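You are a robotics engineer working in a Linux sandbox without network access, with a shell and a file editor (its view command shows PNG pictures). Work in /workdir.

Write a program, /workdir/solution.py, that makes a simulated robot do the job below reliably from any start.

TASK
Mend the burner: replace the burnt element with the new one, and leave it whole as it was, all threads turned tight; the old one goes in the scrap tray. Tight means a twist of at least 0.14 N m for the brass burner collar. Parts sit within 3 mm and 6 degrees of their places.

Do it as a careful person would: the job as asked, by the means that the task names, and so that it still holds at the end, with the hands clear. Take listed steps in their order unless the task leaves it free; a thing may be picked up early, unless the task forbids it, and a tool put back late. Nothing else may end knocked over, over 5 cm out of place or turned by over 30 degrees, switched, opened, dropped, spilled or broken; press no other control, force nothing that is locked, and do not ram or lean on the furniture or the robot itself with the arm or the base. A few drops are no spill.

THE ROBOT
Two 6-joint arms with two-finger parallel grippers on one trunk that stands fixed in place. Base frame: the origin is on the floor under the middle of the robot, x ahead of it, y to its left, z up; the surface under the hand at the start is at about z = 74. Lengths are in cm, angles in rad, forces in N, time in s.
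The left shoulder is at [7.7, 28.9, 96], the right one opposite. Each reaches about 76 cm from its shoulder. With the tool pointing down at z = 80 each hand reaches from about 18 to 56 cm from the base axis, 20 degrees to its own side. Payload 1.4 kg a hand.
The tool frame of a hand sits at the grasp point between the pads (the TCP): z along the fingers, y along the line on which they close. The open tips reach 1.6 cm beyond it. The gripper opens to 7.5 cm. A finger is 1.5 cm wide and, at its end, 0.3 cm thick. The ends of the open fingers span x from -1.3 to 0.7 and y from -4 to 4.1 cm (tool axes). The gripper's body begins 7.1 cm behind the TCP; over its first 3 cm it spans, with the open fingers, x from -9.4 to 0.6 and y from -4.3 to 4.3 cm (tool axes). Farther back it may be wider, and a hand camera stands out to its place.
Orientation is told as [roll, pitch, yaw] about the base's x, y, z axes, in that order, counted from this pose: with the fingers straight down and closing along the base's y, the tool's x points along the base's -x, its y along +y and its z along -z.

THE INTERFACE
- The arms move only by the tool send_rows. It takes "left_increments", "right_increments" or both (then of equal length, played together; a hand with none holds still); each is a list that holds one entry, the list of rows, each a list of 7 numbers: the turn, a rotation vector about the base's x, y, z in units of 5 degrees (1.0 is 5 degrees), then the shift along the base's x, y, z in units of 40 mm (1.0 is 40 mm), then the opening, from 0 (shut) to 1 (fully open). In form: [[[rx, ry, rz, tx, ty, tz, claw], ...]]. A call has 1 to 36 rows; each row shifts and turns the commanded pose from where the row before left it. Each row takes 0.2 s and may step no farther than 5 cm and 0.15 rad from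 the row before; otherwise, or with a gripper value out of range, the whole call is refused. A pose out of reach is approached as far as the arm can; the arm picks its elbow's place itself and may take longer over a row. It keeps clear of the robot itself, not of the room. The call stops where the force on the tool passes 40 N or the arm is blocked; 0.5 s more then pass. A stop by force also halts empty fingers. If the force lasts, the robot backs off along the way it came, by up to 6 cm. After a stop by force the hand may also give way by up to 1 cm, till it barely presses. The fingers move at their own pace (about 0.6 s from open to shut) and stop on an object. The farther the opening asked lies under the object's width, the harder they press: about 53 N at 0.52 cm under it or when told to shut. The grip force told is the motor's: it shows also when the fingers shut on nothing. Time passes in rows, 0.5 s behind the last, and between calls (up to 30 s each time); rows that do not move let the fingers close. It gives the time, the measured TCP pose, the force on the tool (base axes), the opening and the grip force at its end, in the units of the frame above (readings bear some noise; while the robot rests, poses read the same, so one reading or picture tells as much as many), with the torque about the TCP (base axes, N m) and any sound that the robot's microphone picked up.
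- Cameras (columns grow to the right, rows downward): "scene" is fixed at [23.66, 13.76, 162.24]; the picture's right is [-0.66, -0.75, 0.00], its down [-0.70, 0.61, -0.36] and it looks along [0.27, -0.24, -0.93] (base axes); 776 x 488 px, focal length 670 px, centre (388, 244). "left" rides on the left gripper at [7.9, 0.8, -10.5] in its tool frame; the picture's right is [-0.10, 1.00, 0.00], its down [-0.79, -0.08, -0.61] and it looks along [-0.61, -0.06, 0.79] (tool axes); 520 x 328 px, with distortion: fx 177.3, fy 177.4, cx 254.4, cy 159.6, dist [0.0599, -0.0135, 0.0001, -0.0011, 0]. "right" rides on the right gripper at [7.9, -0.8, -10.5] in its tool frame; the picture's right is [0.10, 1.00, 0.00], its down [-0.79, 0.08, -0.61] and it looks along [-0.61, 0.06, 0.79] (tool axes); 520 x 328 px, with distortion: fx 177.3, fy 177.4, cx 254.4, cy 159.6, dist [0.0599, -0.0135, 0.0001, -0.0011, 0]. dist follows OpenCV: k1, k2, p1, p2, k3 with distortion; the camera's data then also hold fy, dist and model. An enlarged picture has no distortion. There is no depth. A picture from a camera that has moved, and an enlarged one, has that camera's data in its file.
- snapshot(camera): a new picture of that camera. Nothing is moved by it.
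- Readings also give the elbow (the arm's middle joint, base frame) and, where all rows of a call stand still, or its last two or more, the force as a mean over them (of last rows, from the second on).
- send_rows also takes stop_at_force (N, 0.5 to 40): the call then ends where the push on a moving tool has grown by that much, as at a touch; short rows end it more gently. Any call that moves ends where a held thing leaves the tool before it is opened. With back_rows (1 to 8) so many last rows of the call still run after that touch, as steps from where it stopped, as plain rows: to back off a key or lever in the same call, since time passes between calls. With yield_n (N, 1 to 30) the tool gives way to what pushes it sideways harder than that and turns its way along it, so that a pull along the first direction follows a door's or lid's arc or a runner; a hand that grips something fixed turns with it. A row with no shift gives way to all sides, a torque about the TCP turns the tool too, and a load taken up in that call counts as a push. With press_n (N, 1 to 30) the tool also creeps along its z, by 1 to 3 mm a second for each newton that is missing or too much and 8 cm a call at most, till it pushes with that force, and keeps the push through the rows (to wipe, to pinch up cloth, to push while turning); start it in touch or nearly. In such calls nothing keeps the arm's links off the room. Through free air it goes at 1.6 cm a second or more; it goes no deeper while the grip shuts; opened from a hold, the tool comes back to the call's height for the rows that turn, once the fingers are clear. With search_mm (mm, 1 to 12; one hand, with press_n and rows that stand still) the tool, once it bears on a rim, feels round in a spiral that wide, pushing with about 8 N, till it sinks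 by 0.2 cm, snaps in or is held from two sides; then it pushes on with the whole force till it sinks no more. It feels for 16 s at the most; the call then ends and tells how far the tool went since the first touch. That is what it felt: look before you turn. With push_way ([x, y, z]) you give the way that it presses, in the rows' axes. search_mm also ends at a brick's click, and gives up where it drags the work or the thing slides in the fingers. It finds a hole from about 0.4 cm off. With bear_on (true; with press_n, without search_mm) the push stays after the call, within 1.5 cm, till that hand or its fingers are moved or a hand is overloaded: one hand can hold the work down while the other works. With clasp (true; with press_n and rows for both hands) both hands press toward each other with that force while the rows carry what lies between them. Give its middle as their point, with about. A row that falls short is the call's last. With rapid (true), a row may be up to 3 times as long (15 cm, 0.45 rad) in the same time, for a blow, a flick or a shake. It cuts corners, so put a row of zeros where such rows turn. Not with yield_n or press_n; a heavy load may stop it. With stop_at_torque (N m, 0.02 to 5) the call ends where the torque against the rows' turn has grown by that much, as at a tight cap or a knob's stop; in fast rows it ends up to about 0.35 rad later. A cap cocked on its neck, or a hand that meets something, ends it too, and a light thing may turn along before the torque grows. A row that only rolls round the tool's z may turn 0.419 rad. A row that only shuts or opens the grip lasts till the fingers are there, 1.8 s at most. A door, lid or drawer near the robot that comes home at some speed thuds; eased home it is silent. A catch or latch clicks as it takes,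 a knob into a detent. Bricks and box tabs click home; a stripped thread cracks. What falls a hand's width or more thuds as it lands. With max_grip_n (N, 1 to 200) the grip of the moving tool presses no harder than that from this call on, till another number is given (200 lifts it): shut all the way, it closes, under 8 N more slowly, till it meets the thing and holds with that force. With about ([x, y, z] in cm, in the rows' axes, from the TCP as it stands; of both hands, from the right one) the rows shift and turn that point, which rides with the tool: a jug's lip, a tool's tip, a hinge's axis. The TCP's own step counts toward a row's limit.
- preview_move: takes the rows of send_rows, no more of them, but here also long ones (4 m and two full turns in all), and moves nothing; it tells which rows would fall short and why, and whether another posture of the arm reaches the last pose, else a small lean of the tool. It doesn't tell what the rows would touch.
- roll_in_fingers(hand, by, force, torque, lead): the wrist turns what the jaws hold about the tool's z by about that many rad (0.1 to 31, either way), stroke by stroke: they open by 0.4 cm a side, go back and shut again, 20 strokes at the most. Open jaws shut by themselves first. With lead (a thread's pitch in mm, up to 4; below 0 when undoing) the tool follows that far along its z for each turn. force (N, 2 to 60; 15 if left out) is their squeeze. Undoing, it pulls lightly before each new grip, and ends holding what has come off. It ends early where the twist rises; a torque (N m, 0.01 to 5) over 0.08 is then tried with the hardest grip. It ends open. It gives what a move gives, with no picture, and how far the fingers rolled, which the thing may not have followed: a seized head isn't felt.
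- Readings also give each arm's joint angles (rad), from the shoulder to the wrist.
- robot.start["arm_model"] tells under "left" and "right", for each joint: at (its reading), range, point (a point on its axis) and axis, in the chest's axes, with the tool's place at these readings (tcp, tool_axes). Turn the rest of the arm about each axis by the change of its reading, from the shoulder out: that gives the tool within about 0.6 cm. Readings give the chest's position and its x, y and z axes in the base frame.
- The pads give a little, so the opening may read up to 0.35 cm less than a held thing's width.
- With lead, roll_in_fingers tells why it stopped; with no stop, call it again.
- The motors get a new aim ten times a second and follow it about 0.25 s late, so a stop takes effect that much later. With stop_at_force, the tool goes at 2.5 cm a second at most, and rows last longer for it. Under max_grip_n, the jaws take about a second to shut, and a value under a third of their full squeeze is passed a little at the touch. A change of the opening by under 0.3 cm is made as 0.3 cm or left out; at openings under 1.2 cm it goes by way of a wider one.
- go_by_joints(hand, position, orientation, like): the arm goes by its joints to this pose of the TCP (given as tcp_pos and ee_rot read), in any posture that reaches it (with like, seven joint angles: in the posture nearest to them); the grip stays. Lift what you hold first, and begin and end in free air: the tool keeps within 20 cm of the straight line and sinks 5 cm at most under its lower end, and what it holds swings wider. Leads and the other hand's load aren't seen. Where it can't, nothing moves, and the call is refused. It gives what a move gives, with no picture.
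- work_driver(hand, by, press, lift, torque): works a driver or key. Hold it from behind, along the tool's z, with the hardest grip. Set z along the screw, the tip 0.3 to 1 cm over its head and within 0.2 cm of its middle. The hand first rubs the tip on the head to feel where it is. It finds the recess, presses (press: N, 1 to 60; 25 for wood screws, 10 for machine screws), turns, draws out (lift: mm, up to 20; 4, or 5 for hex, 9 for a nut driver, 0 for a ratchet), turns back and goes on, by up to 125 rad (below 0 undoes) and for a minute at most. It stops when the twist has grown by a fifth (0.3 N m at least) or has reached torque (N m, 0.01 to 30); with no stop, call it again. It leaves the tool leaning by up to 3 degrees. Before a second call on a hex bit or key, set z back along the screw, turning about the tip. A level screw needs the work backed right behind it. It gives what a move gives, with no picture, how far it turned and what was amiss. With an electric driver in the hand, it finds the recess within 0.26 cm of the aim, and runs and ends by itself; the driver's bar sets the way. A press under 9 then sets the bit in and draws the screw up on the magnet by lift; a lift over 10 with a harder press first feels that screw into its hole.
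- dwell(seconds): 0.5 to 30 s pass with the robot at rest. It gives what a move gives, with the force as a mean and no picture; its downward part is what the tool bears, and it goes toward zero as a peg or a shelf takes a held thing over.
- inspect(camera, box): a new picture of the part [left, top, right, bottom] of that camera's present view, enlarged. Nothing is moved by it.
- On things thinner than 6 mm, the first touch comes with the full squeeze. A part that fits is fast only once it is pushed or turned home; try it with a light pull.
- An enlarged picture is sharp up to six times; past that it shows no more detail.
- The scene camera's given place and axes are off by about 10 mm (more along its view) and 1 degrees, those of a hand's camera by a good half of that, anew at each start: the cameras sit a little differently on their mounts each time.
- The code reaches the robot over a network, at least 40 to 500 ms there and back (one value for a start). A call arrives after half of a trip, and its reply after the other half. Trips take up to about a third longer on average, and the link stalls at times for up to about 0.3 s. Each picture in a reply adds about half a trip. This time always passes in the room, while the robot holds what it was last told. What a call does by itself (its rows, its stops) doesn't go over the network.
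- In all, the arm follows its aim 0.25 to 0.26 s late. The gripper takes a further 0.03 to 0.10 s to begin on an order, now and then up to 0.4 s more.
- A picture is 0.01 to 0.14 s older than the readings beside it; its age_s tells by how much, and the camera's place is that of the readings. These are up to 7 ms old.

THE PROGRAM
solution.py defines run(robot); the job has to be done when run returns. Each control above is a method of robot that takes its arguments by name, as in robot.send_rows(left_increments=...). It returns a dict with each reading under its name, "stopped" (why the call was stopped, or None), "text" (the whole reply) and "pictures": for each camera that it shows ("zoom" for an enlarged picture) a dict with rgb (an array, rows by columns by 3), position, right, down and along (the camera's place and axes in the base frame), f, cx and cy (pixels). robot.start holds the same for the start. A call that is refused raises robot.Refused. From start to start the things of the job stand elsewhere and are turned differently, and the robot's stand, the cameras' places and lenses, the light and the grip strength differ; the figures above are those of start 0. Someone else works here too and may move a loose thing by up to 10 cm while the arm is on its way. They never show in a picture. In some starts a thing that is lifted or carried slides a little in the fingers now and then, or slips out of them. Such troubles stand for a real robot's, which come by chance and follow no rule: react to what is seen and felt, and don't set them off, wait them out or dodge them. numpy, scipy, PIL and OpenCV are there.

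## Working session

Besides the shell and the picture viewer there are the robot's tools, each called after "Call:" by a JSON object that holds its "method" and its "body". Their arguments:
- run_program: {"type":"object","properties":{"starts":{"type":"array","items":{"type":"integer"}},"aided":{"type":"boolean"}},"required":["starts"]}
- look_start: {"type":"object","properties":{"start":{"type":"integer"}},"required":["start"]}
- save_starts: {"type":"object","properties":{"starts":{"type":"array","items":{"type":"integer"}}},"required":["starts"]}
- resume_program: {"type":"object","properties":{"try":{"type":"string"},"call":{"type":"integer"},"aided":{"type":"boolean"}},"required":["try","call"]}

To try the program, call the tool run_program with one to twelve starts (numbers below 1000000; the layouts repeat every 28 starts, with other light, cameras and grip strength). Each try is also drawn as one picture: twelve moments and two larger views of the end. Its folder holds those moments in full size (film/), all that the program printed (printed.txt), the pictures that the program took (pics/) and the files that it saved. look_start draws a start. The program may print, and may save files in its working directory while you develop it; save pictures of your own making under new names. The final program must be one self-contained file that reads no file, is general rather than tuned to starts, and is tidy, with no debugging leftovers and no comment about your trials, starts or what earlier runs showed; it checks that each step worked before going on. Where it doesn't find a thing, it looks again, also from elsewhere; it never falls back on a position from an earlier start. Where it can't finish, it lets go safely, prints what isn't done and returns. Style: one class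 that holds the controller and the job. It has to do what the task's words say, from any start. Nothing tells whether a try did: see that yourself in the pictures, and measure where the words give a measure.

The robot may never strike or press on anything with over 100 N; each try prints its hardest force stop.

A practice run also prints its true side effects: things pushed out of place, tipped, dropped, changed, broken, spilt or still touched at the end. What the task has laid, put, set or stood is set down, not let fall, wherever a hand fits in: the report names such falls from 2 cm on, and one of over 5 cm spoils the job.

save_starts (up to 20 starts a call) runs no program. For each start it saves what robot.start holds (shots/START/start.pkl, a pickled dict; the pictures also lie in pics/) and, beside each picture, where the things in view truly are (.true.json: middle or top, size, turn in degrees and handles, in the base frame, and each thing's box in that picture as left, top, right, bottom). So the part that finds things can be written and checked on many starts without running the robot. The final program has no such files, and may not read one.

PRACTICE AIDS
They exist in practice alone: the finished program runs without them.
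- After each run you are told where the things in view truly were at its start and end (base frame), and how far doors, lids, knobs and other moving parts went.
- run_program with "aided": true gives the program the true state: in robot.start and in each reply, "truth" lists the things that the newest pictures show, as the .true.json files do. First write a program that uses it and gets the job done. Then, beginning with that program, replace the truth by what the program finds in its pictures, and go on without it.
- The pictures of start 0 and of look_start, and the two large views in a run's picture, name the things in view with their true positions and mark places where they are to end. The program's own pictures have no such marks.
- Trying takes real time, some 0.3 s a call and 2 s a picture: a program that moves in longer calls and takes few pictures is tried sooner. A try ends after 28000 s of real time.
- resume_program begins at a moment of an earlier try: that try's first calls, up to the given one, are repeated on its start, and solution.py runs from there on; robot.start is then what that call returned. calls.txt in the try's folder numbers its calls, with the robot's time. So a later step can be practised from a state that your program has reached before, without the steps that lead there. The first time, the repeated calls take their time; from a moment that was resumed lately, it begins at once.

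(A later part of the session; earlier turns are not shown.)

View /workdir/view/a.png

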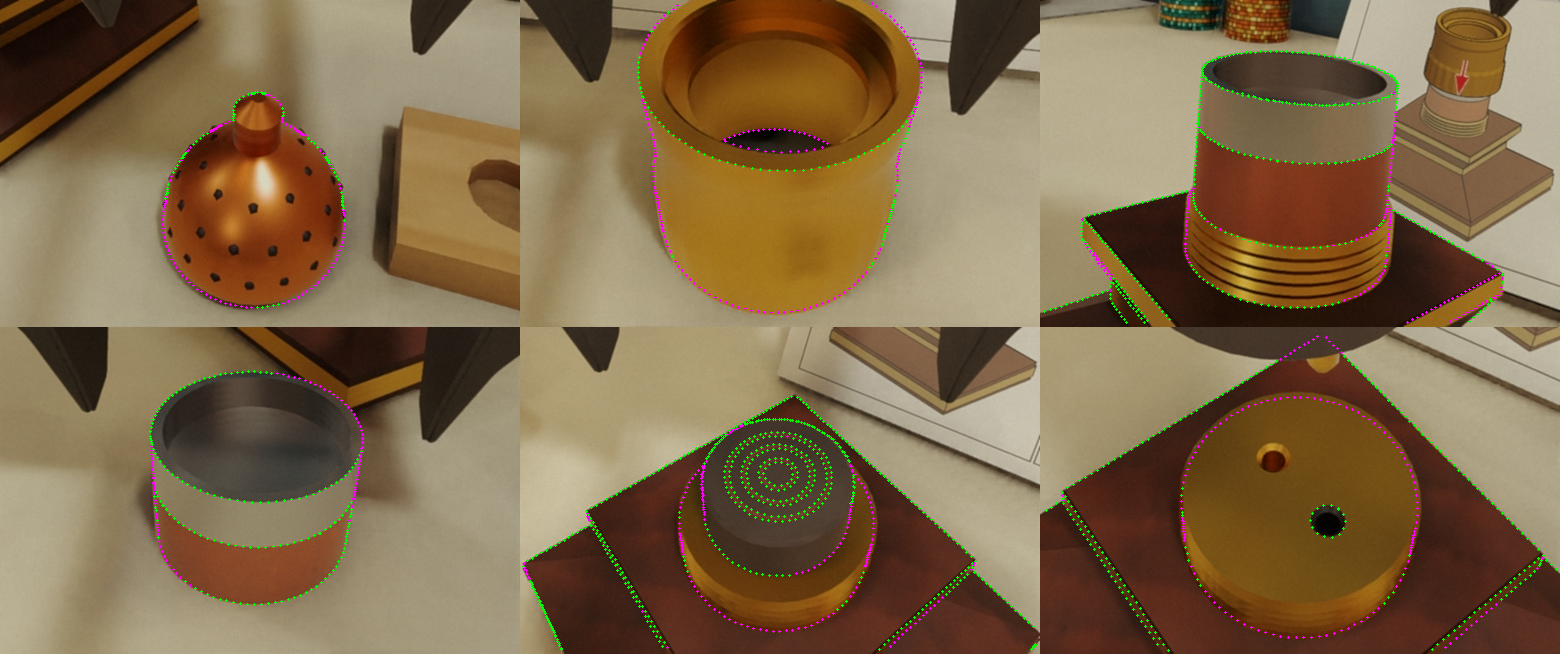

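```bash
cd /workdir; ls; ls dev runs; cat dev/mk.sh; cat dev/common.py; cat dev/vis.py
```

```text
dev
pics
runs
shots
solution.py
start0
view
dev:
base0.py
common.py
core0.py
dims.py
e1.py
e2.py
e3.py
e4.py
e5.py
e6.py
e7.py
e8.py
mk.sh
sh.py
shapes.py
t1.py
t2.py
t3.py
t4.py
vis.py

runs:
003_start3
004_start3
005_start3
005_start6
006_start15
007_start8
008_start3
009_start3
010_start3
011_start3
012_start3
cd /workdir/dev; cat vis.py shapes.py core0.py "$@" > ../solution.py
import json,pickle,numpy as np,cv2
def truth(s):
    seen={}
    for c in ['scene','left','right']:
        t=json.load(open(f'/workdir/shots/{s}/pics/000_{c}.true.json'))['things']
        for o in t:
            if 'centre' in o: seen.setdefault(o['name'],o)
    return seen
def start(s): return pickle.load(open(f'/workdir/shots/{s}/start.pkl','rb'))
def save(name,rgb): cv2.imwrite('/workdir/view/'+name,cv2.cvtColor(np.ascontiguousarray(rgb),cv2.COLOR_RGB2BGR))
def tile(ims,n):
    h=max(i.shape[0] for i in ims); w=max(i.shape[1] for i in ims)
    ims=[np.pad(i,((0,h-i.shape[0]),(0,w-i.shape[1]),(0,0))) for i in ims]
    while len(ims)%n: ims.append(np.zeros_like(ims[0]))
    return np.vstack([np.hstack(ims[i:i+n]) for i in range(0,len(ims),n)])
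def camR(p): return np.array([p['right'],p['down'],p['along']],float).T
def project(p,X,R=None,t=None):
    R=camR(p) if R is None else R; t=np.array(p['position']) if t is None else t
    c=(np.atleast_2d(X)-t)@R
    x=c[:,0]/c[:,2]; y=c[:,1]/c[:,2]
    if 'dist' in p:
        k1,k2,p1,p2,k3=p['dist']; r2=x*x+y*y; k=1+k1*r2+k2*r2*r2+k3*r2**3
        x,y=x*k+2*p1*x*y+p2*(r2+2*x*x),y*k+p1*(r2+2*y*y)+2*p2*x*y
    return np.c_[p['f']*x+p['cx'],p.get('fy',p['f'])*y+p['cy']]
import numpy as np, cv2
from scipy.spatial.transform import Rotation


def rot(v):
    """Rotation matrix of a rotation vector."""
    return cv2.Rodrigues(np.array(v, float))[0]


def rotvec(matrix):
    """Rotation vector of a rotation matrix."""
    return Rotation.from_matrix(matrix).as_rotvec()


def pose(turn=np.eye(3), place=(0, 0, 0)):
    """4x4 pose of a rotation matrix and a position."""
    out = np.eye(4)
    out[:3, :3], out[:3, 3] = turn, place
    return out


inv = np.linalg.inv
norm = np.linalg.norm


def nudged(frame, step):
    """The pose turned about its own origin by step[:3] and shifted by step[3:]."""
    return pose(rot(step[:3]) @ frame[:3, :3], frame[:3, 3] + step[3:])


def difference(a, b):
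    """The step that nudges pose b onto pose a."""
    return np.r_[rotvec(a[:3, :3] @ b[:3, :3].T), a[:3, 3] - b[:3, 3]]


def apply(frame, points):
    return np.asarray(points, float) @ frame[:3, :3].T + frame[:3, 3]


def to_pixels(pic, points):
    """Pixels of points in the camera's frame (pinhole pictures)."""
    return points[..., :2] / np.maximum(points[..., 2:], 0.1) * pic["f"] + (pic["cx"] - 0.5, pic["cy"] - 0.5)


def to_rays(pic, pixels):
    flat = (np.asarray(pixels, float) - (pic["cx"] - 0.5, pic["cy"] - 0.5)) / pic["f"]
    return np.concatenate([flat, np.ones_like(flat[..., :1])], -1)


def sample(image, pixels):
    pixels = pixels.astype(np.float32)
    return cv2.remap(image, pixels[..., 0], pixels[..., 1], cv2.INTER_LINEAR, borderMode=cv2.BORDER_REPLICATE)


def profile(name):
    rows = SHAPES[name]
    return np.array([r[:2] for r in rows], float), np.array([r[2] for r in rows[1:]], float)


def cast(bodies, rays):
    """Depth, colour and body number of what each ray from the camera meets first."""
    depth = np.full(len(rays), np.inf)
    colour = np.tile(np.array(TABLE, float), (len(rays), 1))
    owner = np.full(len(rays), -1)
    for number, (name, frame) in enumerate(bodies):
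        corners, colours = profile(name)
        eye, way = inv(frame)[:3, 3], (rays @ frame[:3, :3])[:, None, :]
        start, run = corners[:-1], np.diff(corners, axis=0)
        length = norm(run, axis=1)
        a, b = run[:, 1] / length, -run[:, 0] / length
        k, m = a * start[:, 0] + b * (start[:, 1] - eye[2]), b * way[..., 2]
        with np.errstate(all="ignore"):
            if name in SQUARE:
                t = np.array([(k - s * a * eye[i]) / (m + s * a * way[..., i]) for i in (0, 1) for s in (1, -1)])
            else:
                qa = a * a * (way[..., :2] ** 2).sum(-1) - m * m
                qb = a * a * (way[..., :2] @ eye[:2]) + k * m
                root = np.sqrt(np.maximum(qb * qb - qa * (a * a * (eye[:2] @ eye[:2]) - k * k), 0))
                t = np.array([(-qb - root) / qa, (-qb + root) / qa])
            x, y, z = (eye[i] + t * way[..., i] for i in range(3))
            r = (np.maximum(abs(x), abs(y)) if name in SQUARE else np.hypot(x, y)) - start[:, 0]
            z = z - start[:, 1]
            along = a * z - b * r
            hit = (abs(a * r + b * z) < 1e-3) & (along >= 0) & (along <= length) & (t > 0)
        t = np.where(hit, t, np.inf).min(0)
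        nearer = t.min(1) < depth
        depth[nearer], colour[nearer], owner[nearer] = t.min(1)[nearer], colours[t.argmin(1)[nearer]], number
    return depth, colour, owner


def outline(name, frame, spacing):
    """Points and tangents, in the camera's frame, of a body's edges and silhouette."""
    corners, _ = profile(name)
    eye = inv(frame)[:3, 3]
    points, tangents, tags = [], [], []
    for n, (r, z) in enumerate(corners):
        if r <= 0:
            continue
        if name in SQUARE:
            s = np.linspace(-r, r, int(2 * r / spacing) + 3)[1:-1]
            for quarter in range(4):
                turn = rot([0, 0, quarter * np.pi / 2])
                points.append(np.c_[s * 0 + r, s, s * 0 + z] @ turn.T)
                tangents.append(np.tile(turn[:, 1], (len(s), 1)))
                tags.append(s * 0 + n)
        else:
            s = np.linspace(0, 2 * np.pi, max(int(2 * np.pi * r / spacing), 12), endpoint=False)
            points.append(np.c_[r * np.cos(s), r * np.sin(s), s * 0 + z])
            tangents.append(np.c_[-np.sin(s), np.cos(s), s * 0])
            tags.append(s * 0 + n)
    for n, ((r, z), (dr, dz)) in enumerate(zip(corners, np.diff(corners, axis=0))):
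        if abs(dz) < 0.05:
            continue
        if name in SQUARE:
            sides = [(1, 1), (1, -1), (-1, 1), (-1, -1)]
        else:
            cosine = (r + dr / dz * (eye[2] - z)) / max(norm(eye[:2]), 1e-6)
            if abs(cosine) >= 1:
                continue
            angles = np.arctan2(eye[1], eye[0]) + np.arccos(cosine) * np.array([1, -1])
            sides = zip(np.cos(angles), np.sin(angles))
        count = int(np.hypot(dr, dz) / spacing * 1.3) + 1
        s = (np.arange(count) + 0.5) / count
        for cx, cy in sides:
            run = np.array([dr * cx, dr * cy, dz])
            points.append((r * cx, r * cy, z) + s[:, None] * run)
            tangents.append(np.tile(run / norm(run), (count, 1)))
            tags.append(s + n)
    return apply(frame, np.vstack(points)), np.vstack(tangents) @ frame[:3, :3].T, np.concatenate(tags)


def visible_edges(pic, bodies, others=(), spacing=0.25, gap=1.2):
    """The edge points of the bodies that should show: points, pixels, normals, colour steps."""
    parts = [outline(name, frame, spacing) for name, frame in bodies]
    points, tangents = (np.vstack([p[i] for p in parts]) for i in (0, 1))
    tags = np.concatenate([p[2] + 100 * i for i, p in enumerate(parts)])
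    pixels = to_pixels(pic, points)
    along = to_pixels(pic, points + 0.01 * tangents) - pixels
    normals = along[:, ::-1] * (1, -1) / (norm(along, axis=1, keepdims=True) + 1e-9)
    height, width = pic["rgb"].shape[:2]
    keep = (points[:, 2] > 2) & (pixels > 3).all(1) & (pixels < (width - 4, height - 4)).all(1)
    if "hidden" in pic:
        keep[keep] = ~pic["hidden"][tuple(pixels[keep, ::-1].astype(int).T)]
    points, pixels, normals, tags = points[keep], pixels[keep], normals[keep], tags[keep]
    scene = list(bodies) + list(others)
    keep = cast(scene, to_rays(pic, pixels))[0] > points[:, 2] - 0.12
    points, pixels, normals, tags = points[keep], pixels[keep], normals[keep], tags[keep]
    ahead, behind = (cast(scene, to_rays(pic, pixels + s * gap * normals))[1] for s in (1, -1))
    keep = norm(ahead - behind, axis=1) > 20
    return points[keep], pixels[keep], normals[keep], (ahead - behind)[keep], tags[keep]


def edge_offsets(pic, pixels, normals, steps, reach):
    """How far along its normal each expected edge is seen (px), and how clearly (0 to 1)."""
    offsets = np.arange(-reach - 1, reach + 1.01, 0.5)
    strip = sample(pic["tone"], pixels[:, None] + offsets[:, None] * normals[:, None])
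    size = norm(steps, axis=1)
    change = strip[:, 4:] - strip[:, :-4]
    response = np.einsum("nkc,nc->nk", change, steps / size[:, None])
    offsets = offsets[2:-2]
    peak = np.zeros_like(response, bool)
    peak[:, 1:-1] = (response[:, 1:-1] >= response[:, :-2]) & (response[:, 1:-1] > response[:, 2:])
    clear = np.clip(response / (0.3 * size[:, None]), 0, 1.5)
    best = (peak * clear * np.exp(-0.5 * (offsets / reach) ** 2)).argmax(1).clip(1, len(offsets) - 2)
    rows = np.arange(len(best))
    before, middle, after = (response[rows, best + i] for i in (-1, 0, 1))
    fine = np.clip(0.5 * (after - before) / np.maximum(2 * middle - before - after, 1e-6), -1, 1)
    return offsets[best] + 0.5 * fine, np.clip((peak * clear)[rows, best] * 1.5 - 0.3, 0, 1)


def best_shift(pic, pixels, normals, steps, reach):
    """The shift (px) that lays the expected edges best on the picture's, and its score."""
    stride = max(reach / 14, 1.5)
    soft = cv2.GaussianBlur(pic["tone"], (0, 0), stride * 0.6)
    grid = np.arange(-reach, reach + 0.01, stride)
    shifts = np.stack(np.meshgrid(grid, grid), -1).reshape(-1, 2)
    ahead, behind = (sample(soft, (pixels + s * 1.2 * stride * normals)[:, None] + shifts) for s in (1, -1))
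    change = ahead - behind
    match = 2 * np.einsum("nkc,nc->nk", change, steps) / ((change ** 2).sum(-1) + (steps ** 2).sum(-1)[:, None])
    score = np.maximum(match, 0).mean(0) * (1 - 0.1 * (shifts ** 2).sum(1) / reach ** 2)
    return shifts[score.argmax()], score.max()


def finger_edges(pic, tool, opening):
    """The same for the outline of the camera's own fingers."""
    points, tangents = [], []
    for side, line in zip((1, -1), FINGERS):
        line = (np.array(line) + (0, opening / 2, 0)) * (1, side, 1)
        for a, b in zip(line, line[1:]):
            count = int(np.clip(norm(b - a) / 0.1, 2, 10))
            points.append(a + (np.arange(count)[:, None] + 0.5) / count * (b - a))
            tangents.append(np.tile(side * (a - b), (count, 1)))
    points, tangents = apply(tool, np.vstack(points)), np.vstack(tangents) @ tool[:3, :3].T
    pixels = to_pixels(pic, points)
    along = to_pixels(pic, points + 0.01 * tangents) - pixels
    normals = along[:, ::-1] * (1, -1) / (norm(along, axis=1, keepdims=True) + 1e-9)
    height, width = pic["rgb"].shape[:2]
    keep = (pixels > 3).all(1) & (pixels < (width - 4, height - 4)).all(1)
    return points[keep], pixels[keep], normals[keep], np.tile([110., 105, 85], (keep.sum(), 1)), np.arange(len(keep))[keep]


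def part_edges(parts, others=(), spacing=0.25):
    return lambda pic, frame, gap: visible_edges(pic, [(name, frame @ at) for name, at in parts], others, spacing, gap)


def fit(pic, frame, model, spread, slack=1.0, dbg=None):
    """Fit the pose (camera's frame) of rigid parts [(name, pose in the group)] to a picture's edges.

    spread is the covariance of the guess, slack (cm) how far it may lie to the side.
    Gives the pose, its information matrix from the edges alone, and the share of edges met.
    """
    guess, firm = frame, inv(spread)

    def edges(gap=1.2):
        return model(pic, frame, gap)

    scale = pic["f"] / max(frame[2, 3], 5)
    if slack * scale > 6:
        points, pixels, normals, steps, _ = edges(2.5)
        if len(points) < 12:
            return guess, np.zeros((6, 6)), 0.0
        thin = slice(None, None, len(points) // 200 + 1)
        shift, _ = best_shift(pic, pixels[thin], normals[thin], steps[thin], slack * scale)
        frame = nudged(frame, np.r_[0, 0, 0, shift * points[:, 2].mean() / pic["f"], 0])
    for reach in (12, 8, 5, 3, 3):
        points, pixels, normals, steps, tags = edges()
        if len(points) < 12:
            return guess, np.zeros((6, 6)), 0.0
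        seen, clear = edge_offsets(pic, pixels, normals, steps, reach)
        pull = np.c_[normals, -(normals * points[:, :2]).sum(1) / points[:, 2]] * pic["f"] / points[:, 2:]
        slope = np.c_[np.cross(points - frame[:3, 3], pull), pull]
        step, back = np.zeros(6), difference(guess, frame)
        for width in reach * np.array([1.0, 0.6, 0.4, 0.25, 0.2]):
            weight = clear / (1 + ((seen - slope @ step) / width) ** 2) ** 2 / EDGE_NOISE ** 2
            info = slope.T @ (slope * weight[:, None])
            step = np.linalg.solve(info + firm, slope.T @ (weight * seen) + firm @ back)
        if dbg is not None:
            dbg.update(points=points, pixels=pixels, normals=normals, seen=seen, weight=weight, slope=slope, pull=pull, tags=tags, frame=frame, res=seen - slope @ step, clear=clear)
        frame = nudged(frame, step)
    return frame, info, float(np.mean((clear > 0.2) & (abs(seen - slope @ step) < 0.7 + 0.02 * scale)))


EDGE_NOISE = 2.0
TABLE = (170, 165, 140)
SQUARE = {"base"}
def toned(pic):
    pic["tone"] = cv2.GaussianBlur(pic["rgb"].astype(np.float32), (0, 0), 0.7); return pic
```

```bash
cd /workdir; cat dev/shapes.py; cat dev/core0.py
```

```text
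WOOD, GOLD, BRASS, COPPER = (58, 28, 22), (110, 70, 22), (140, 92, 20), (135, 55, 18)
RIM, CLAY, STEEL, SHADE, WHITE, COIL, SOOT = (105,70,15),(160,70,38),(140,130,105),(85,75,62),(215,215,200),(150,75,30),(62,50,40)
def element(body,coil): return [(0,1,body),(1.7,1,body),(1.8,1.1,body),(1.8,2.3,body),(1.7,2.4,body),(1.25,2.4,body),(1.15,2.4,coil),(.85,2.4,body),(.75,2.4,coil),(.45,2.4,body),(.35,2.4,coil),(0,2.4,body)]
SHAPES = {
 "base": [(0,.2,WOOD),(5.51,.2,WOOD),(5.53,.49,WOOD),(5.54,1.31,GOLD),(5.52,1.55,WOOD),(3.04,3.,WOOD),(3.05,3.51,GOLD),(3.65,4.49,WOOD),(3.65,4.99,GOLD),(0,4.99,WOOD)],
 "neck": [(0,5,BRASS),(2.42,5,BRASS),(2.42,6,BRASS),(2.25,6.2,BRASS),(0,6.2,BRASS)],
 "collar": [(2.5,0,BRASS),(2.95,0.02,BRASS),(2.98,1.7,BRASS),(2.85,2.1,BRASS),(2.85,3.8,BRASS),(2.95,4.1,BRASS),(2.95,5.1,BRASS),(2.5,5.1,RIM),(2.4,4.3,RIM),(2.05,4.3,RIM),(2.05,3.9,RIM),(2.45,3.9,RIM),(2.5,0,RIM)],
 "dome": [(0,0,COPPER),(2.3,0,COPPER),(2.4,.7,COPPER),(2.93,.7,COPPER),(2.78,1.58,COPPER),(2.5,2.17,COPPER),(1.83,2.98,COPPER),(1.05,3.5,COPPER),(.39,3.76,COPPER),(.69,4.17,COPPER),(.69,5.3,COPPER),(.2,5.8,COPPER),(0,5.8,COPPER)],
 "ring": [(1.9,0,CLAY),(2.33,0,CLAY),(2.33,1.7,CLAY),(1.9,1.7,CLAY),(1.9,0,CLAY)],
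 "dish": [(0,0,STEEL),(1.8,0,STEEL),(1.8,.3,STEEL),(2.33,.3,STEEL),(2.33,1.5,STEEL),(2.05,1.5,SHADE),(2.05,.5,SHADE),(0,.5,SHADE)],
 "old": element(SOOT,(85,42,28)), "new": element(WHITE,COIL),
 "pin": [(0,0,BRASS),(.07,0,BRASS),(.17,.2,BRASS),(.17,1,BRASS)],
 "socket": [(.32,6.19,BRASS),(.32,6.21,(30,22,15)),(0,6.21,(30,22,15))],
}
FINGERS=[[(.7,1.92,-4.5),(.7,1.3,-3),(.7,.62,-1.3),(.7,.2,1.55),(.55,0,1.6),(-.8,0,1.6),(-2.09,0,0),(-4.62,.23,-2.4)]]*2
import pickle,os
DOWN = np.diag([-1.0, 1.0, -1.0])
HANDS = ("left", "right")
def up(z): return pose(place=(0, 0, z))
def spin(a): return pose(rot([0, 0, a]))
def attitude(heading, lean): return rot([0, 0, heading]) @ rot([0, -lean, 0]) @ DOWN
def square_up(m):
    u, _, v = np.linalg.svd(np.array(m, float).T); return u @ v
def twists(axes, pivot):
    return np.block([[axes, np.zeros((3, 3))], [np.cross(pivot, axes.T).T, axes]])
# offsets, sag, gain, play, stand, drift, mount
ARM_SD = np.r_[[.035]*7, .001,.002,.001,.003,.006,.01,.005, [.008]*5,.003,.003, [.0008]*7, [.004]*3,[.1]*3, [.003]*3,[.05]*3, [.01]*3,[.45]*3]
NA=len(ARM_SD)
class Core:
    def __init__(self, robot):
        self.robot = robot; self.log=[]; self.calls=0; self.states={}; self.tr={}
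        self.now = dict(robot.start); self.note(robot.start)
        if 'arm_model' not in robot.start or robot.start['clock']>0: return
        self.arms = robot.start["arm_model"]
        self.chest = pose(square_up(robot.start["chest axes"]), robot.start["chest position"])
        self.aim = {h: self.reading(h) for h in HANDS}
        self.claw = {h: 1.0 for h in HANDS}
        self.lens = {c: {k: v for k, v in p.items() if k != "rgb"} | {"size": p["rgb"].shape[1::-1]} for c, p in robot.start["pictures"].items()}
        self.mount = {h: pose(square_up([[-.1*s, 1, 0], [-.79, -.08*s, -.61], [-.61, -.06*s, .79]]), (7.87, .78*s, -10.47)) for h, s in zip(HANDS, (1, -1))}
        self.slot = {"left": slice(0, NA), "right": slice(NA, 2*NA), "burner": slice(2*NA, 2*NA+6), "part": slice(2*NA+6, 2*NA+12)}
        self.errors = np.zeros(2*NA)
        self.cov = np.diag(np.r_[ARM_SD, ARM_SD, np.ones(12)] ** 2)
        self.place = {"burner": pose(), "part": pose()}
    def resume(self,run,call):
        D=pickle.load(open(f'/workdir/runs/{run}/log.pkl','rb')); self.__dict__.update(pickle.loads(D['states'][call])); self.calls=call
    def note(s,r):
        for o in r.get('truth') or []:
            if 'centre' in o: s.tr[o['name']]=o
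    def call(self, name, **k):
        self.states[self.calls]=pickle.dumps({k:v for k,v in self.__dict__.items() if k not in('robot','log','states','now')})
        self.calls+=1
        r = getattr(self.robot, name)(**k); self.note(r)
        if "clock" in r:
            before = {h: self.reading(h) for h in HANDS}
            self.now = r
            for h in HANDS: self.forget(h, difference(self.reading(h), before[h]))
        return r
    def forget(self, hand, step):
        way = norm(step[3:]) + 15 * norm(step[:3])
        keep = np.ones(len(self.cov)); o = self.slot[hand].start
        keep[o+21:o+28] = np.exp(-way / 0.3); keep[o+34:o+40] = np.exp(-way / 12)
        self.cov *= np.outer(keep, keep)
        i = np.arange(o, o+NA); self.cov[i, i] += (1 - keep[i]**2) * ARM_SD**2
    def reading(self, h): return pose(Rotation.from_euler("xyz", self.now[h+"_ee_rot"]).as_matrix() @ DOWN, self.now[h+"_tcp_pos"])
    def joints(self, h): return np.array(self.now[h+"_joint angles"])
    def chain(self, hand, q):
        m = self.arms[hand]; T = self.chest; axes, pivots = [], []
        for a, p, angle in zip(np.array(m["axis"]), np.array(m["point"]), q - m["at"]):
            axes.append(T[:3, :3] @ a); pivots.append(apply(T, p))
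            r = rot(a * angle); T = T @ pose(r, p - r @ p)
        return np.array(axes), np.array(pivots), T @ pose(square_up(m["tool_axes"]), m["tcp"])
    def solve(self, hand, target, q=None):
        q = self.joints(hand) if q is None else q
        lo, hi = np.array(self.arms[hand]["range"]).T; W = np.array([20, 20, 20, 1, 1, 1])
        for _ in range(40):
            axes, pivots, T = self.chain(hand, q)
            e = difference(target, T) * W
            if norm(e) < 0.02: return q, True
            J = np.r_[axes.T, np.cross(axes, T[:3, 3] - pivots).T] * W[:, None]
            d = np.linalg.solve(J.T @ J + 0.5 * np.eye(7), J.T @ e)
            q = np.clip(q + d * min(1, 0.4 / abs(d).max()), lo, hi)
        return q, False
    def true_tool(self, hand, q, read):
        x = self.errors[self.slot[hand]]
        axes, pv, _ = self.chain(hand, q)
        masses = [((pv[1]+pv[3])/2, 1.2, 1), ((pv[3]+pv[4])/2, 1., 3), ((pv[4]+pv[5])/2, .45, 4), (pv[6], .4, 5), ((pv[6]*2+read[:3, 3])/3, .8, 6)]
        load = sum((np.arange(7) <= j) * (np.cross(c - pv, [0, 0, -.098*m]) * axes).sum(1) for c, m, j in masses)
        factors = np.array([np.ones(7), load, q - self.arms[hand]["at"], np.ones(7)])
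        T = read
        for a, p, d in zip(axes[::-1], pv[::-1], (factors * x[:28].reshape(4, 7)).sum(0)[::-1]):
            r = rot(a * d); T = pose(r, p - r @ p) @ T
        r = rot(x[28:31]); T = nudged(pose(r, pv[0] - r @ pv[0] + x[31:34]) @ T, x[34:40])
        J = np.c_[np.tile(np.r_[axes.T, np.cross(pv, axes).T], 4) * factors.ravel(), twists(np.eye(3), pv[0]), twists(np.eye(3), T[:3, 3])]
        return T, J
    def tool(self, h): return self.true_tool(h, self.joints(h), self.reading(h))[0]
    def true_mount(self, h): return nudged(self.mount[h], self.errors[self.slot[h]][40:])
    def camera(self, h): return self.tool(h) @ self.true_mount(h)
    def expected(self, hand, what):
        T, J = self.true_tool(hand, self.joints(hand), self.reading(hand))
        C = T @ self.true_mount(hand)
        W = T if what == "fingers" else self.place[what]
        H = np.zeros((6, len(self.cov)))
        H[:, self.slot[hand]] = -np.c_[J * (what != "fingers"), twists(T[:3, :3], C[:3, 3])]
        H[3:] += np.cross(H[:3].T, W[:3, 3]).T
        if what != "fingers": H[:, self.slot[what]] = np.eye(6)
        return inv(C) @ W, np.kron(np.eye(2), C[:3, :3].T) @ H
    def correct(self, step):
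        self.errors += step[:2*NA]
        for k in self.place: self.place[k] = nudged(self.place[k], step[self.slot[k]])
    def assume(self, what, frame, across, turn, height=0.03, tilt=0.002):
        s = self.slot[what]; self.place[what] = frame
        self.cov[s] = 0; self.cov[:, s] = 0
        self.cov[s, s] = np.diag([tilt, tilt, turn, across, across, height]) ** 2
    def doubt(self, what, across, turn):
        s = self.slot[what]; self.cov[s, s] += np.diag([0, 0, turn, across, across, 0]) ** 2
    def sight(self, hand, pic, what, model, need=0.5):
        guess, H = self.expected(hand, what)
        S = H @ self.cov @ H.T + np.diag([.001]*3+[.01]*3)**2
        d={}
        seen, info, share = fit(pic, guess, model, S, slack=min(3 * np.sqrt(S[3, 3] + S[4, 4]), 5) + 0.2, dbg=d)
        e=difference(seen,guess); self.log[-1].setdefault('fits',[]).append(d|dict(what=what,F=seen,share=share))
        print('   sight',self.calls,what,'%.2f'%share,np.degrees(e[:3]).round(1),e[3:].round(2))
        if share < need: return False
        gain = self.cov @ H.T @ inv(S)
        for _ in range(2): self.correct(gain @ difference(seen, self.expected(hand, what)[0]))
        self.cov -= self.cov @ H.T @ np.linalg.solve(info @ S + np.eye(6), info) @ H @ self.cov
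        self.cov = (self.cov + self.cov.T) / 2
        return True
    def shoot(self, cam, point, half, tag=''):
        lens = self.lens[cam]; size = np.array(lens["size"])
        C = self.camera(cam) if cam in HANDS else pose(square_up([lens["right"], lens["down"], lens["along"]]), lens["position"])
        x = apply(inv(C), point); flat = x[:2] / x[2]
        k = lens.get("dist", (0, 0)); r2 = flat @ flat
        middle = flat * (1 + k[0]*r2 + k[1]*r2*r2) * lens["f"] + (lens["cx"], lens["cy"])
        span = size * np.clip(half / x[2] * lens["f"] / size[1], 1/12, .498)
        middle = np.clip(middle, span, size - span)
        r = self.call("inspect", camera=cam, box=[int(v) for v in (*(middle - span), *(middle + span))])
        pic = r["pictures"]["zoom"]
        if cam in HANDS:
            hidden = np.zeros(pic["rgb"].shape[:2], np.uint8)
            for side in (1, -1):
                pts = (np.array([(.7,0,1.6),(.7,.3,1.6),(-.8,0,1.6),(.7,2.7,-6),(.7,0,-6),(-5,0,-2.4),(-8,0,-6)]) + (0, self.now[cam+"_opening"]/2, 0)) * (1, side, 1)
                cv2.fillConvexPoly(hidden, cv2.convexHull(to_pixels(pic, apply(inv(self.true_mount(cam)), pts)).astype(np.int32)), 1)
            cv2.fillConvexPoly(hidden, cv2.convexHull(to_pixels(pic, apply(inv(self.true_mount(cam)), [(x,y,z) for x in(.7,-9) for y in(-5,5) for z in(-5.8,-13)])).astype(np.int32)), 1)
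            n = int(pic["f"] * .012) * 2 + 3
            pic["hidden"] = cv2.dilate(hidden, np.ones((n, n), np.uint8)) > 0
        self.log.append(dict(tag=tag,hand=cam,pic=dict(pic),C=C,call=self.calls,truth=r.get('truth'),r={k:v for k,v in self.now.items() if k not in('pictures','text')},tool=self.tool(cam) if cam in HANDS else None))
        return toned(pic)
    def play(self, hand, goals, step=2.5, turn=0.12, rest=0, **k):
        rows = []; C = self.aim[hand]
        for G in goals:
            d = difference(G, C); n = max(1, int(np.ceil(max(norm(d[3:]) / step, norm(d[:3]) / turn)))); C = G
            rows += [[*(np.degrees(d[:3]) / 5 / n), *(d[3:] / 4 / n), self.claw[hand]]] * n
        rows += [[0] * 6 + [self.claw[hand]]] * rest
        for i in range(0, len(rows), 36):
            r = self.call("send_rows", **{hand + "_increments": [np.array(rows[i:i+36], float).tolist()]}, **k)
            if r["stopped"]:
                self.aim[hand] = self.reading(hand); self.show(hand, 'STOP'); return False
        self.aim[hand] = C
        return True
    def as_read(self, hand, target):
        goal, q = target, None
        for _ in range(2):
            q, ok = self.solve(hand, goal, q)
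            goal = goal @ inv(self.true_tool(hand, q, goal)[0]) @ target
        if not ok: print('UNREACHABLE', q)
        return goal
    def move(self, hand, target, exact=0, **k):
        if not self.play(hand, [self.as_read(hand, target)], rest=1, **k): return False
        for _ in range(exact):
            e = difference(target, self.tool(hand))
            if norm(e[3:]) < 0.07 and norm(e[:3]) < 0.012: break
            self.play(hand, [nudged(self.aim[hand], e * .8)], rest=1)
        return True
    def fingers(self, hand, width, **k):
        self.claw[hand] = float(np.clip(width / 7.5, 0, 1)); return self.play(hand, [], rest=2, **k)
    def show(s,h,tag=''):
        r=s.now; print(tag,s.calls,r['clock'],h[0],s.tool(h)[:3,3].round(2),'lag',(s.aim[h][:3,3]-r[h+'_tcp_pos']).round(2),'F',r.get(h+'_mean force',r[h+'_ft_force']),'M',r[h+'_moment'],'op',r[h+'_opening'],r[h+'_grip_force'],r['stopped'] or '',[l for l in r['text'].split('\n') if not l.startswith(('clock','left_','right_','chest','left joints','right joints'))] or '')
    def T(s,*names):
        for n,o in s.tr.items():
            if any(k in n for k in names): print('  TRUE',n,o['centre'],o.get('size'),o.get('yaw'),o.get('tilt'),o.get('foot_top_z'))
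    def dump(s):
        s.states[s.calls]=pickle.dumps({k:v for k,v in s.__dict__.items() if k not in('robot','log','states','now')})
        pickle.dump(dict(log=s.log,states=s.states,tr=s.tr),open('log.pkl','wb'))
    def bearing(s,h,p): return np.arctan2(p[1]-(30 if h=='left' else -30),p[0]-6)
WHOLE=[('base',up(0)),('collar',up(5.2)),('dome',up(9.6))]
def run(robot):
    b=Core(robot)
    try: job(b)
    finally: b.dump()
import builtins
def print(*a):
    with open('out.txt','a') as f: builtins.print(*a,file=f)
def brief(b,*names): print('     T',*['%s %s y%d t%d |'%(n.split()[-1] if 'element' not in n else n[:3],o['centre'],o['yaw'],o['tilt']) for n,o in b.tr.items() if any(k in n for k in names)])
```

```bash
cd /workdir; for f in e4 e6 e7 e8 sh; do echo "#### $f"; cat dev/$f.py; done
```

```text
#### e4
def calib(b,h,views):
    c=b.place['burner'][:3,3].copy(); az=b.bearing(h,c)
    for i,(dy,lean,back,z) in enumerate(views):
        u=np.array([np.cos(az),np.sin(az),0])
        b.claw[h]=[1,.6,.25,.8,1,1,1][i]
        b.move(h,pose(attitude(az+dy,lean),c-u*back+[0,0,z]))
        b.sight(h,b.shoot(h,b.tool(h)[:3,3],4.5,'fingers'),'fingers',lambda p,f,g:finger_edges(p,f,b.now[h+'_opening']))
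        b.sight(h,b.shoot(h,c+[0,0,6],10),'burner',part_edges(WHOLE))
    print(b.errors[b.slot[h]][40:].round(3),b.place['burner'][:3,3])
def job(b):
    o=b.tr['incense burner']; b.assume('burner',pose(rot([0,0,np.radians(o['yaw'])]),[*o['centre'][:2],74]),.03,.005)
    h='right'; c=b.place['burner'][:3,3].copy(); az=b.bearing(h,c); u=np.array([np.cos(az),np.sin(az),0])
    b.move('right',pose(attitude(0,.3),[30,-32,100]))
    calib(b,'left',[(0,.6,9,18),(-.6,.6,9,17),(.6,.6,9,17),(0,.9,11,11),(0,.6,12,18)])
    b.move('left',pose(attitude(0,.3),[28,22,100]))
    calib(b,h,[(0,.3,2,20),(-1.,.3,0,19),(1.,.3,0,19),(0,.7,7,17),(0,.35,0,18.5)])
    b.fingers(h,4)
    b.move(h,pose(attitude(az,.35),c+[0,0,15.4]),exact=2)
    b.sight(h,b.shoot(h,c+[0,0,10],8),'burner',part_edges(WHOLE))
    b.move(h,pose(attitude(az,.35),c+[0,0,15.4]),exact=2); b.show(h)
    b.fingers(h,0,max_grip_n=25); b.show(h,'grip'); b.shoot(h,c+[0,0,12],6); b.T('dome','burner')
    b.move(h,pose(attitude(az,.35),c+[0,0,16.4]),step=.3); b.show(h,'lift'); b.shoot(h,c+[0,0,12],6); b.T('dome','burner')
    b.move(h,pose(attitude(az,.35),c+[0,0,19.4])); b.show(h,'lift'); b.shoot('scene',c+[0,0,12],8,'v'); b.T('dome','burner','dish','ring')
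    p=np.array([35,-25,74]); a2=b.bearing(h,p)
    b.move(h,pose(attitude(a2,.35),p+[0,0,19.4]))
    b.move(h,pose(attitude(a2,.35),p+[0,0,6.6]),exact=1); b.shoot(h,p+[0,0,3],5,'v'); b.T('dome')
    for i in range(7):
        b.play(h,[up(-.2)@b.aim[h]],rest=3); b.show(h,'down')
    b.shoot(h,p+[0,0,3],5); b.T('dome')
    b.fingers(h,7.5);b.show(h,'open')
    b.move(h,pose(attitude(a2,.35),p+[0,0,10])); b.shoot(h,p+[0,0,3],5,'dome'); b.T('dome')
    b.move(h,pose(attitude(a2,.35),p+[0,0,16]))
    b.move(h,pose(attitude(az,0),c+[0,0,15])+0*up(0)); b.shoot(h,c+[0,0,8],6,'v');b.shoot('scene',c+[0,0,9],4,'v')
    b.T('dome','burn','dish','ring'); print(list(b.tr))
#### e6
def job(b):
    b.resume('009_start3',99)
    h='right'; c=b.place['burner'][:3,3].copy(); az=b.bearing(h,c)
    P=lambda a,z,lean=.25: pose(attitude(az+a,lean),c+[0,0,z])
    z=9.
    for k in range(20):
        b.fingers(h,7.2)
        b.play(h,[b.as_read(h,P(a,z)) for a in np.linspace(.6,-.8,8)],turn=.14,rest=1)
        b.fingers(h,0)
        b.play(h,[b.as_read(h,P(a,z)) for a in np.linspace(-.6,.8,8)],turn=.11,rest=1)
        z0=b.tool(h)[2,3]
        b.play(h,[up(.5)@b.aim[h]],rest=3); b.show(h,'pull %d dz %.2f'%(k,b.tool(h)[2,3]-z0)); b.shoot(h,c+[0,0,6],7,'pull'); brief(b,'burner')
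        if b.tool(h)[2,3]-z0>.25 or b.tr['brass burner collar']['centre'][2]>82.8: break
        b.play(h,[up(-.5)@b.aim[h]],rest=1); z+=.07
    for i in range(4):
        b.play(h,[up(.5)@b.aim[h]],rest=3); b.show(h,'pull'); b.shoot(h,c+[0,0,6],7,'pull'); brief(b,'burner')
#### e7
def setdown(b,h,p,z,lean,name):
    a=b.bearing(h,p); zc=b.tool(h)[2,3]-74
    b.move(h,pose(attitude(a,lean),p+[0,0,zc+1]))
    b.move(h,pose(attitude(a,lean),p+[0,0,z+1.5]),exact=1)
    for i in range(12):
        b.play(h,[up(-.3)@b.aim[h]],rest=3)
        if b.now[h+'_mean force'][2]>1.5: break
    b.show(h,'down'); b.fingers(h,7.5)
    for dy,l,back,zz in[(0,lean,0,z+3),(0,0,-3,z+3),(0,.9,2,z+3),(0,.5,0,14)]:
        b.move(h,pose(attitude(a+dy,l),p+[-back*np.cos(a),-back*np.sin(a),zz])); b.shoot(h,p+[0,0,z/2],4,name)
    b.T(name)
def job(b):
    b.resume('010_start3',211)
    h='right'; c=b.place['burner'][:3,3].copy(); az=b.bearing(h,c); u=np.array([np.cos(az),np.sin(az),0])
    P=lambda a,z,lean=.25,back=0: pose(attitude(az+a,lean),c+[0,0,z]-back*u)
    b.play(h,[up(5)@b.aim[h]],step=1,rest=1); b.shoot('scene',c+[0,0,9],4,'v'); b.shoot(h,c+[0,0,9],6,'v')
    setdown(b,h,np.array([45,-27,74.]),3.7,.25,'collar')
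    def views(tag):
        b.move(h,P(0,13,.9,3)); b.shoot(h,c+[0,0,7],4,tag)
        b.move(h,P(0,13,0,-2)); b.shoot(h,c+[0,0,7],4,tag)
        b.move(h,P(0,12,.4)); b.sight(h,b.shoot(h,c+[0,0,3],8,tag),'burner',part_edges(WHOLE[:1])); b.shoot(h,c+[0,0,7],4,tag);b.shoot('scene',c+[0,0,7],3,tag)
    views('s_dish'); b.T('ring','dish','burnt')
    b.fingers(h,6); b.move(h,P(0,9.7,.4),exact=2); b.fingers(h,0,max_grip_n=15); b.show(h,'grip'); b.shoot(h,c+[0,0,8],4,'g')
    b.play(h,[up(3)@b.aim[h]],step=.5,rest=3); b.show(h,'lift'); b.shoot(h,c+[0,0,9],5,'g'); b.T('ring','dish','burnt')
    setdown(b,h,np.array([29,-16,74.]),2.1,.4,'dish')
    views('s_ring')
    b.fingers(h,6); b.move(h,P(0,8.3,.4),exact=2); b.fingers(h,0,max_grip_n=15); b.show(h,'grip'); b.shoot(h,c+[0,0,7],4,'g')
    b.play(h,[up(3)@b.aim[h]],step=.5,rest=3); b.show(h,'lift'); b.shoot(h,c+[0,0,8],5,'g'); b.T('ring','burnt')
    setdown(b,h,np.array([28,-30,74.]),2.1,.4,'ring')
    views('s_old')
    b.fingers(h,5); b.move(h,P(0,8.3,.4),exact=2); b.fingers(h,0,max_grip_n=40); b.show(h,'grip'); b.shoot(h,c+[0,0,7],4,'g')
    for i in range(10):
        b.play(h,[up(.3)@b.aim[h]],rest=3); b.show(h,'pull'); b.shoot(h,c+[0,0,6],7,'pull'); brief(b,'incense b','burnt')
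        if b.tr['incense burner']['centre'][2]>77.5: break
#### e8
def job(b):
    b.resume('011_start3',278)
    h='right'; c=b.place['burner'][:3,3].copy(); az=b.bearing(h,c); u=np.array([np.cos(az),np.sin(az),0])
    P=lambda a,z,lean=.25,back=0: pose(attitude(az+a,lean),c+[0,0,z]-back*u)
    b.move(h,P(0,14,.4)); b.shoot(h,c+[0,0,6.2],2.5,'neck'); b.shoot(h,c+[0,0,5],7,'neck');b.shoot(h,b.tool(h)[:3,3]-[0,0,1.5],3,'old')
    b.move(h,P(0,19,.4,4)); b.shoot(h,c+[0,0,6.2],2.5,'neck'); b.shoot('scene',c+[0,0,6.2],2.5,'neck')
    p=np.array([36,-5,96.]); 
    b.move(h,pose(attitude(.6,.4),p))
    al=b.bearing('left',p); v=np.array([np.cos(al),np.sin(al),0])
    for lean,dz in((.95,-2),(1.3,-4),(1.6,-6)):
        b.move('left',pose(attitude(al,lean),p-v*6+[0,0,dz])); b.shoot('left',p-[0,0,2],2.8,'pins'); b.T('burnt')
#### sh
from t1 import *
run,sel=sys.argv[1],sys.argv[2]; n=int(sys.argv[3]) if len(sys.argv)>3 else 3
import glob
L=pickle.load(open(glob.glob(f'/workdir/runs/{run}*/log.pkl')[0],'rb'))['log']
if sel[0].isdigit(): ids=[int(x) for x in sel.split(',')]; L=[l for l in L if l['call'] in ids]
else: L=[l for l in L if l['tag'] in sel.split(',')]
ims=[]
for l in L:
    z=(1560/n)/l['pic']['rgb'].shape[1]; im=overlay(l['pic'],{},z)
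    for d in l.get('fits',[]):
        o=overlay(l['pic'],d,z); m=(o!=overlay(l['pic'],{},z)).any(2); im[m]=o[m]
    if l['hand']!='scene': im=np.ascontiguousarray(im[::-1,::-1])
    cv2.putText(im,'%d %s %s'%(l['call'],l['hand'][0],l['tag']),(5,18),0,.6,(0,255,255),2); ims.append(im)
save('a.png',tile(ims,min(n,len(ims))))
```

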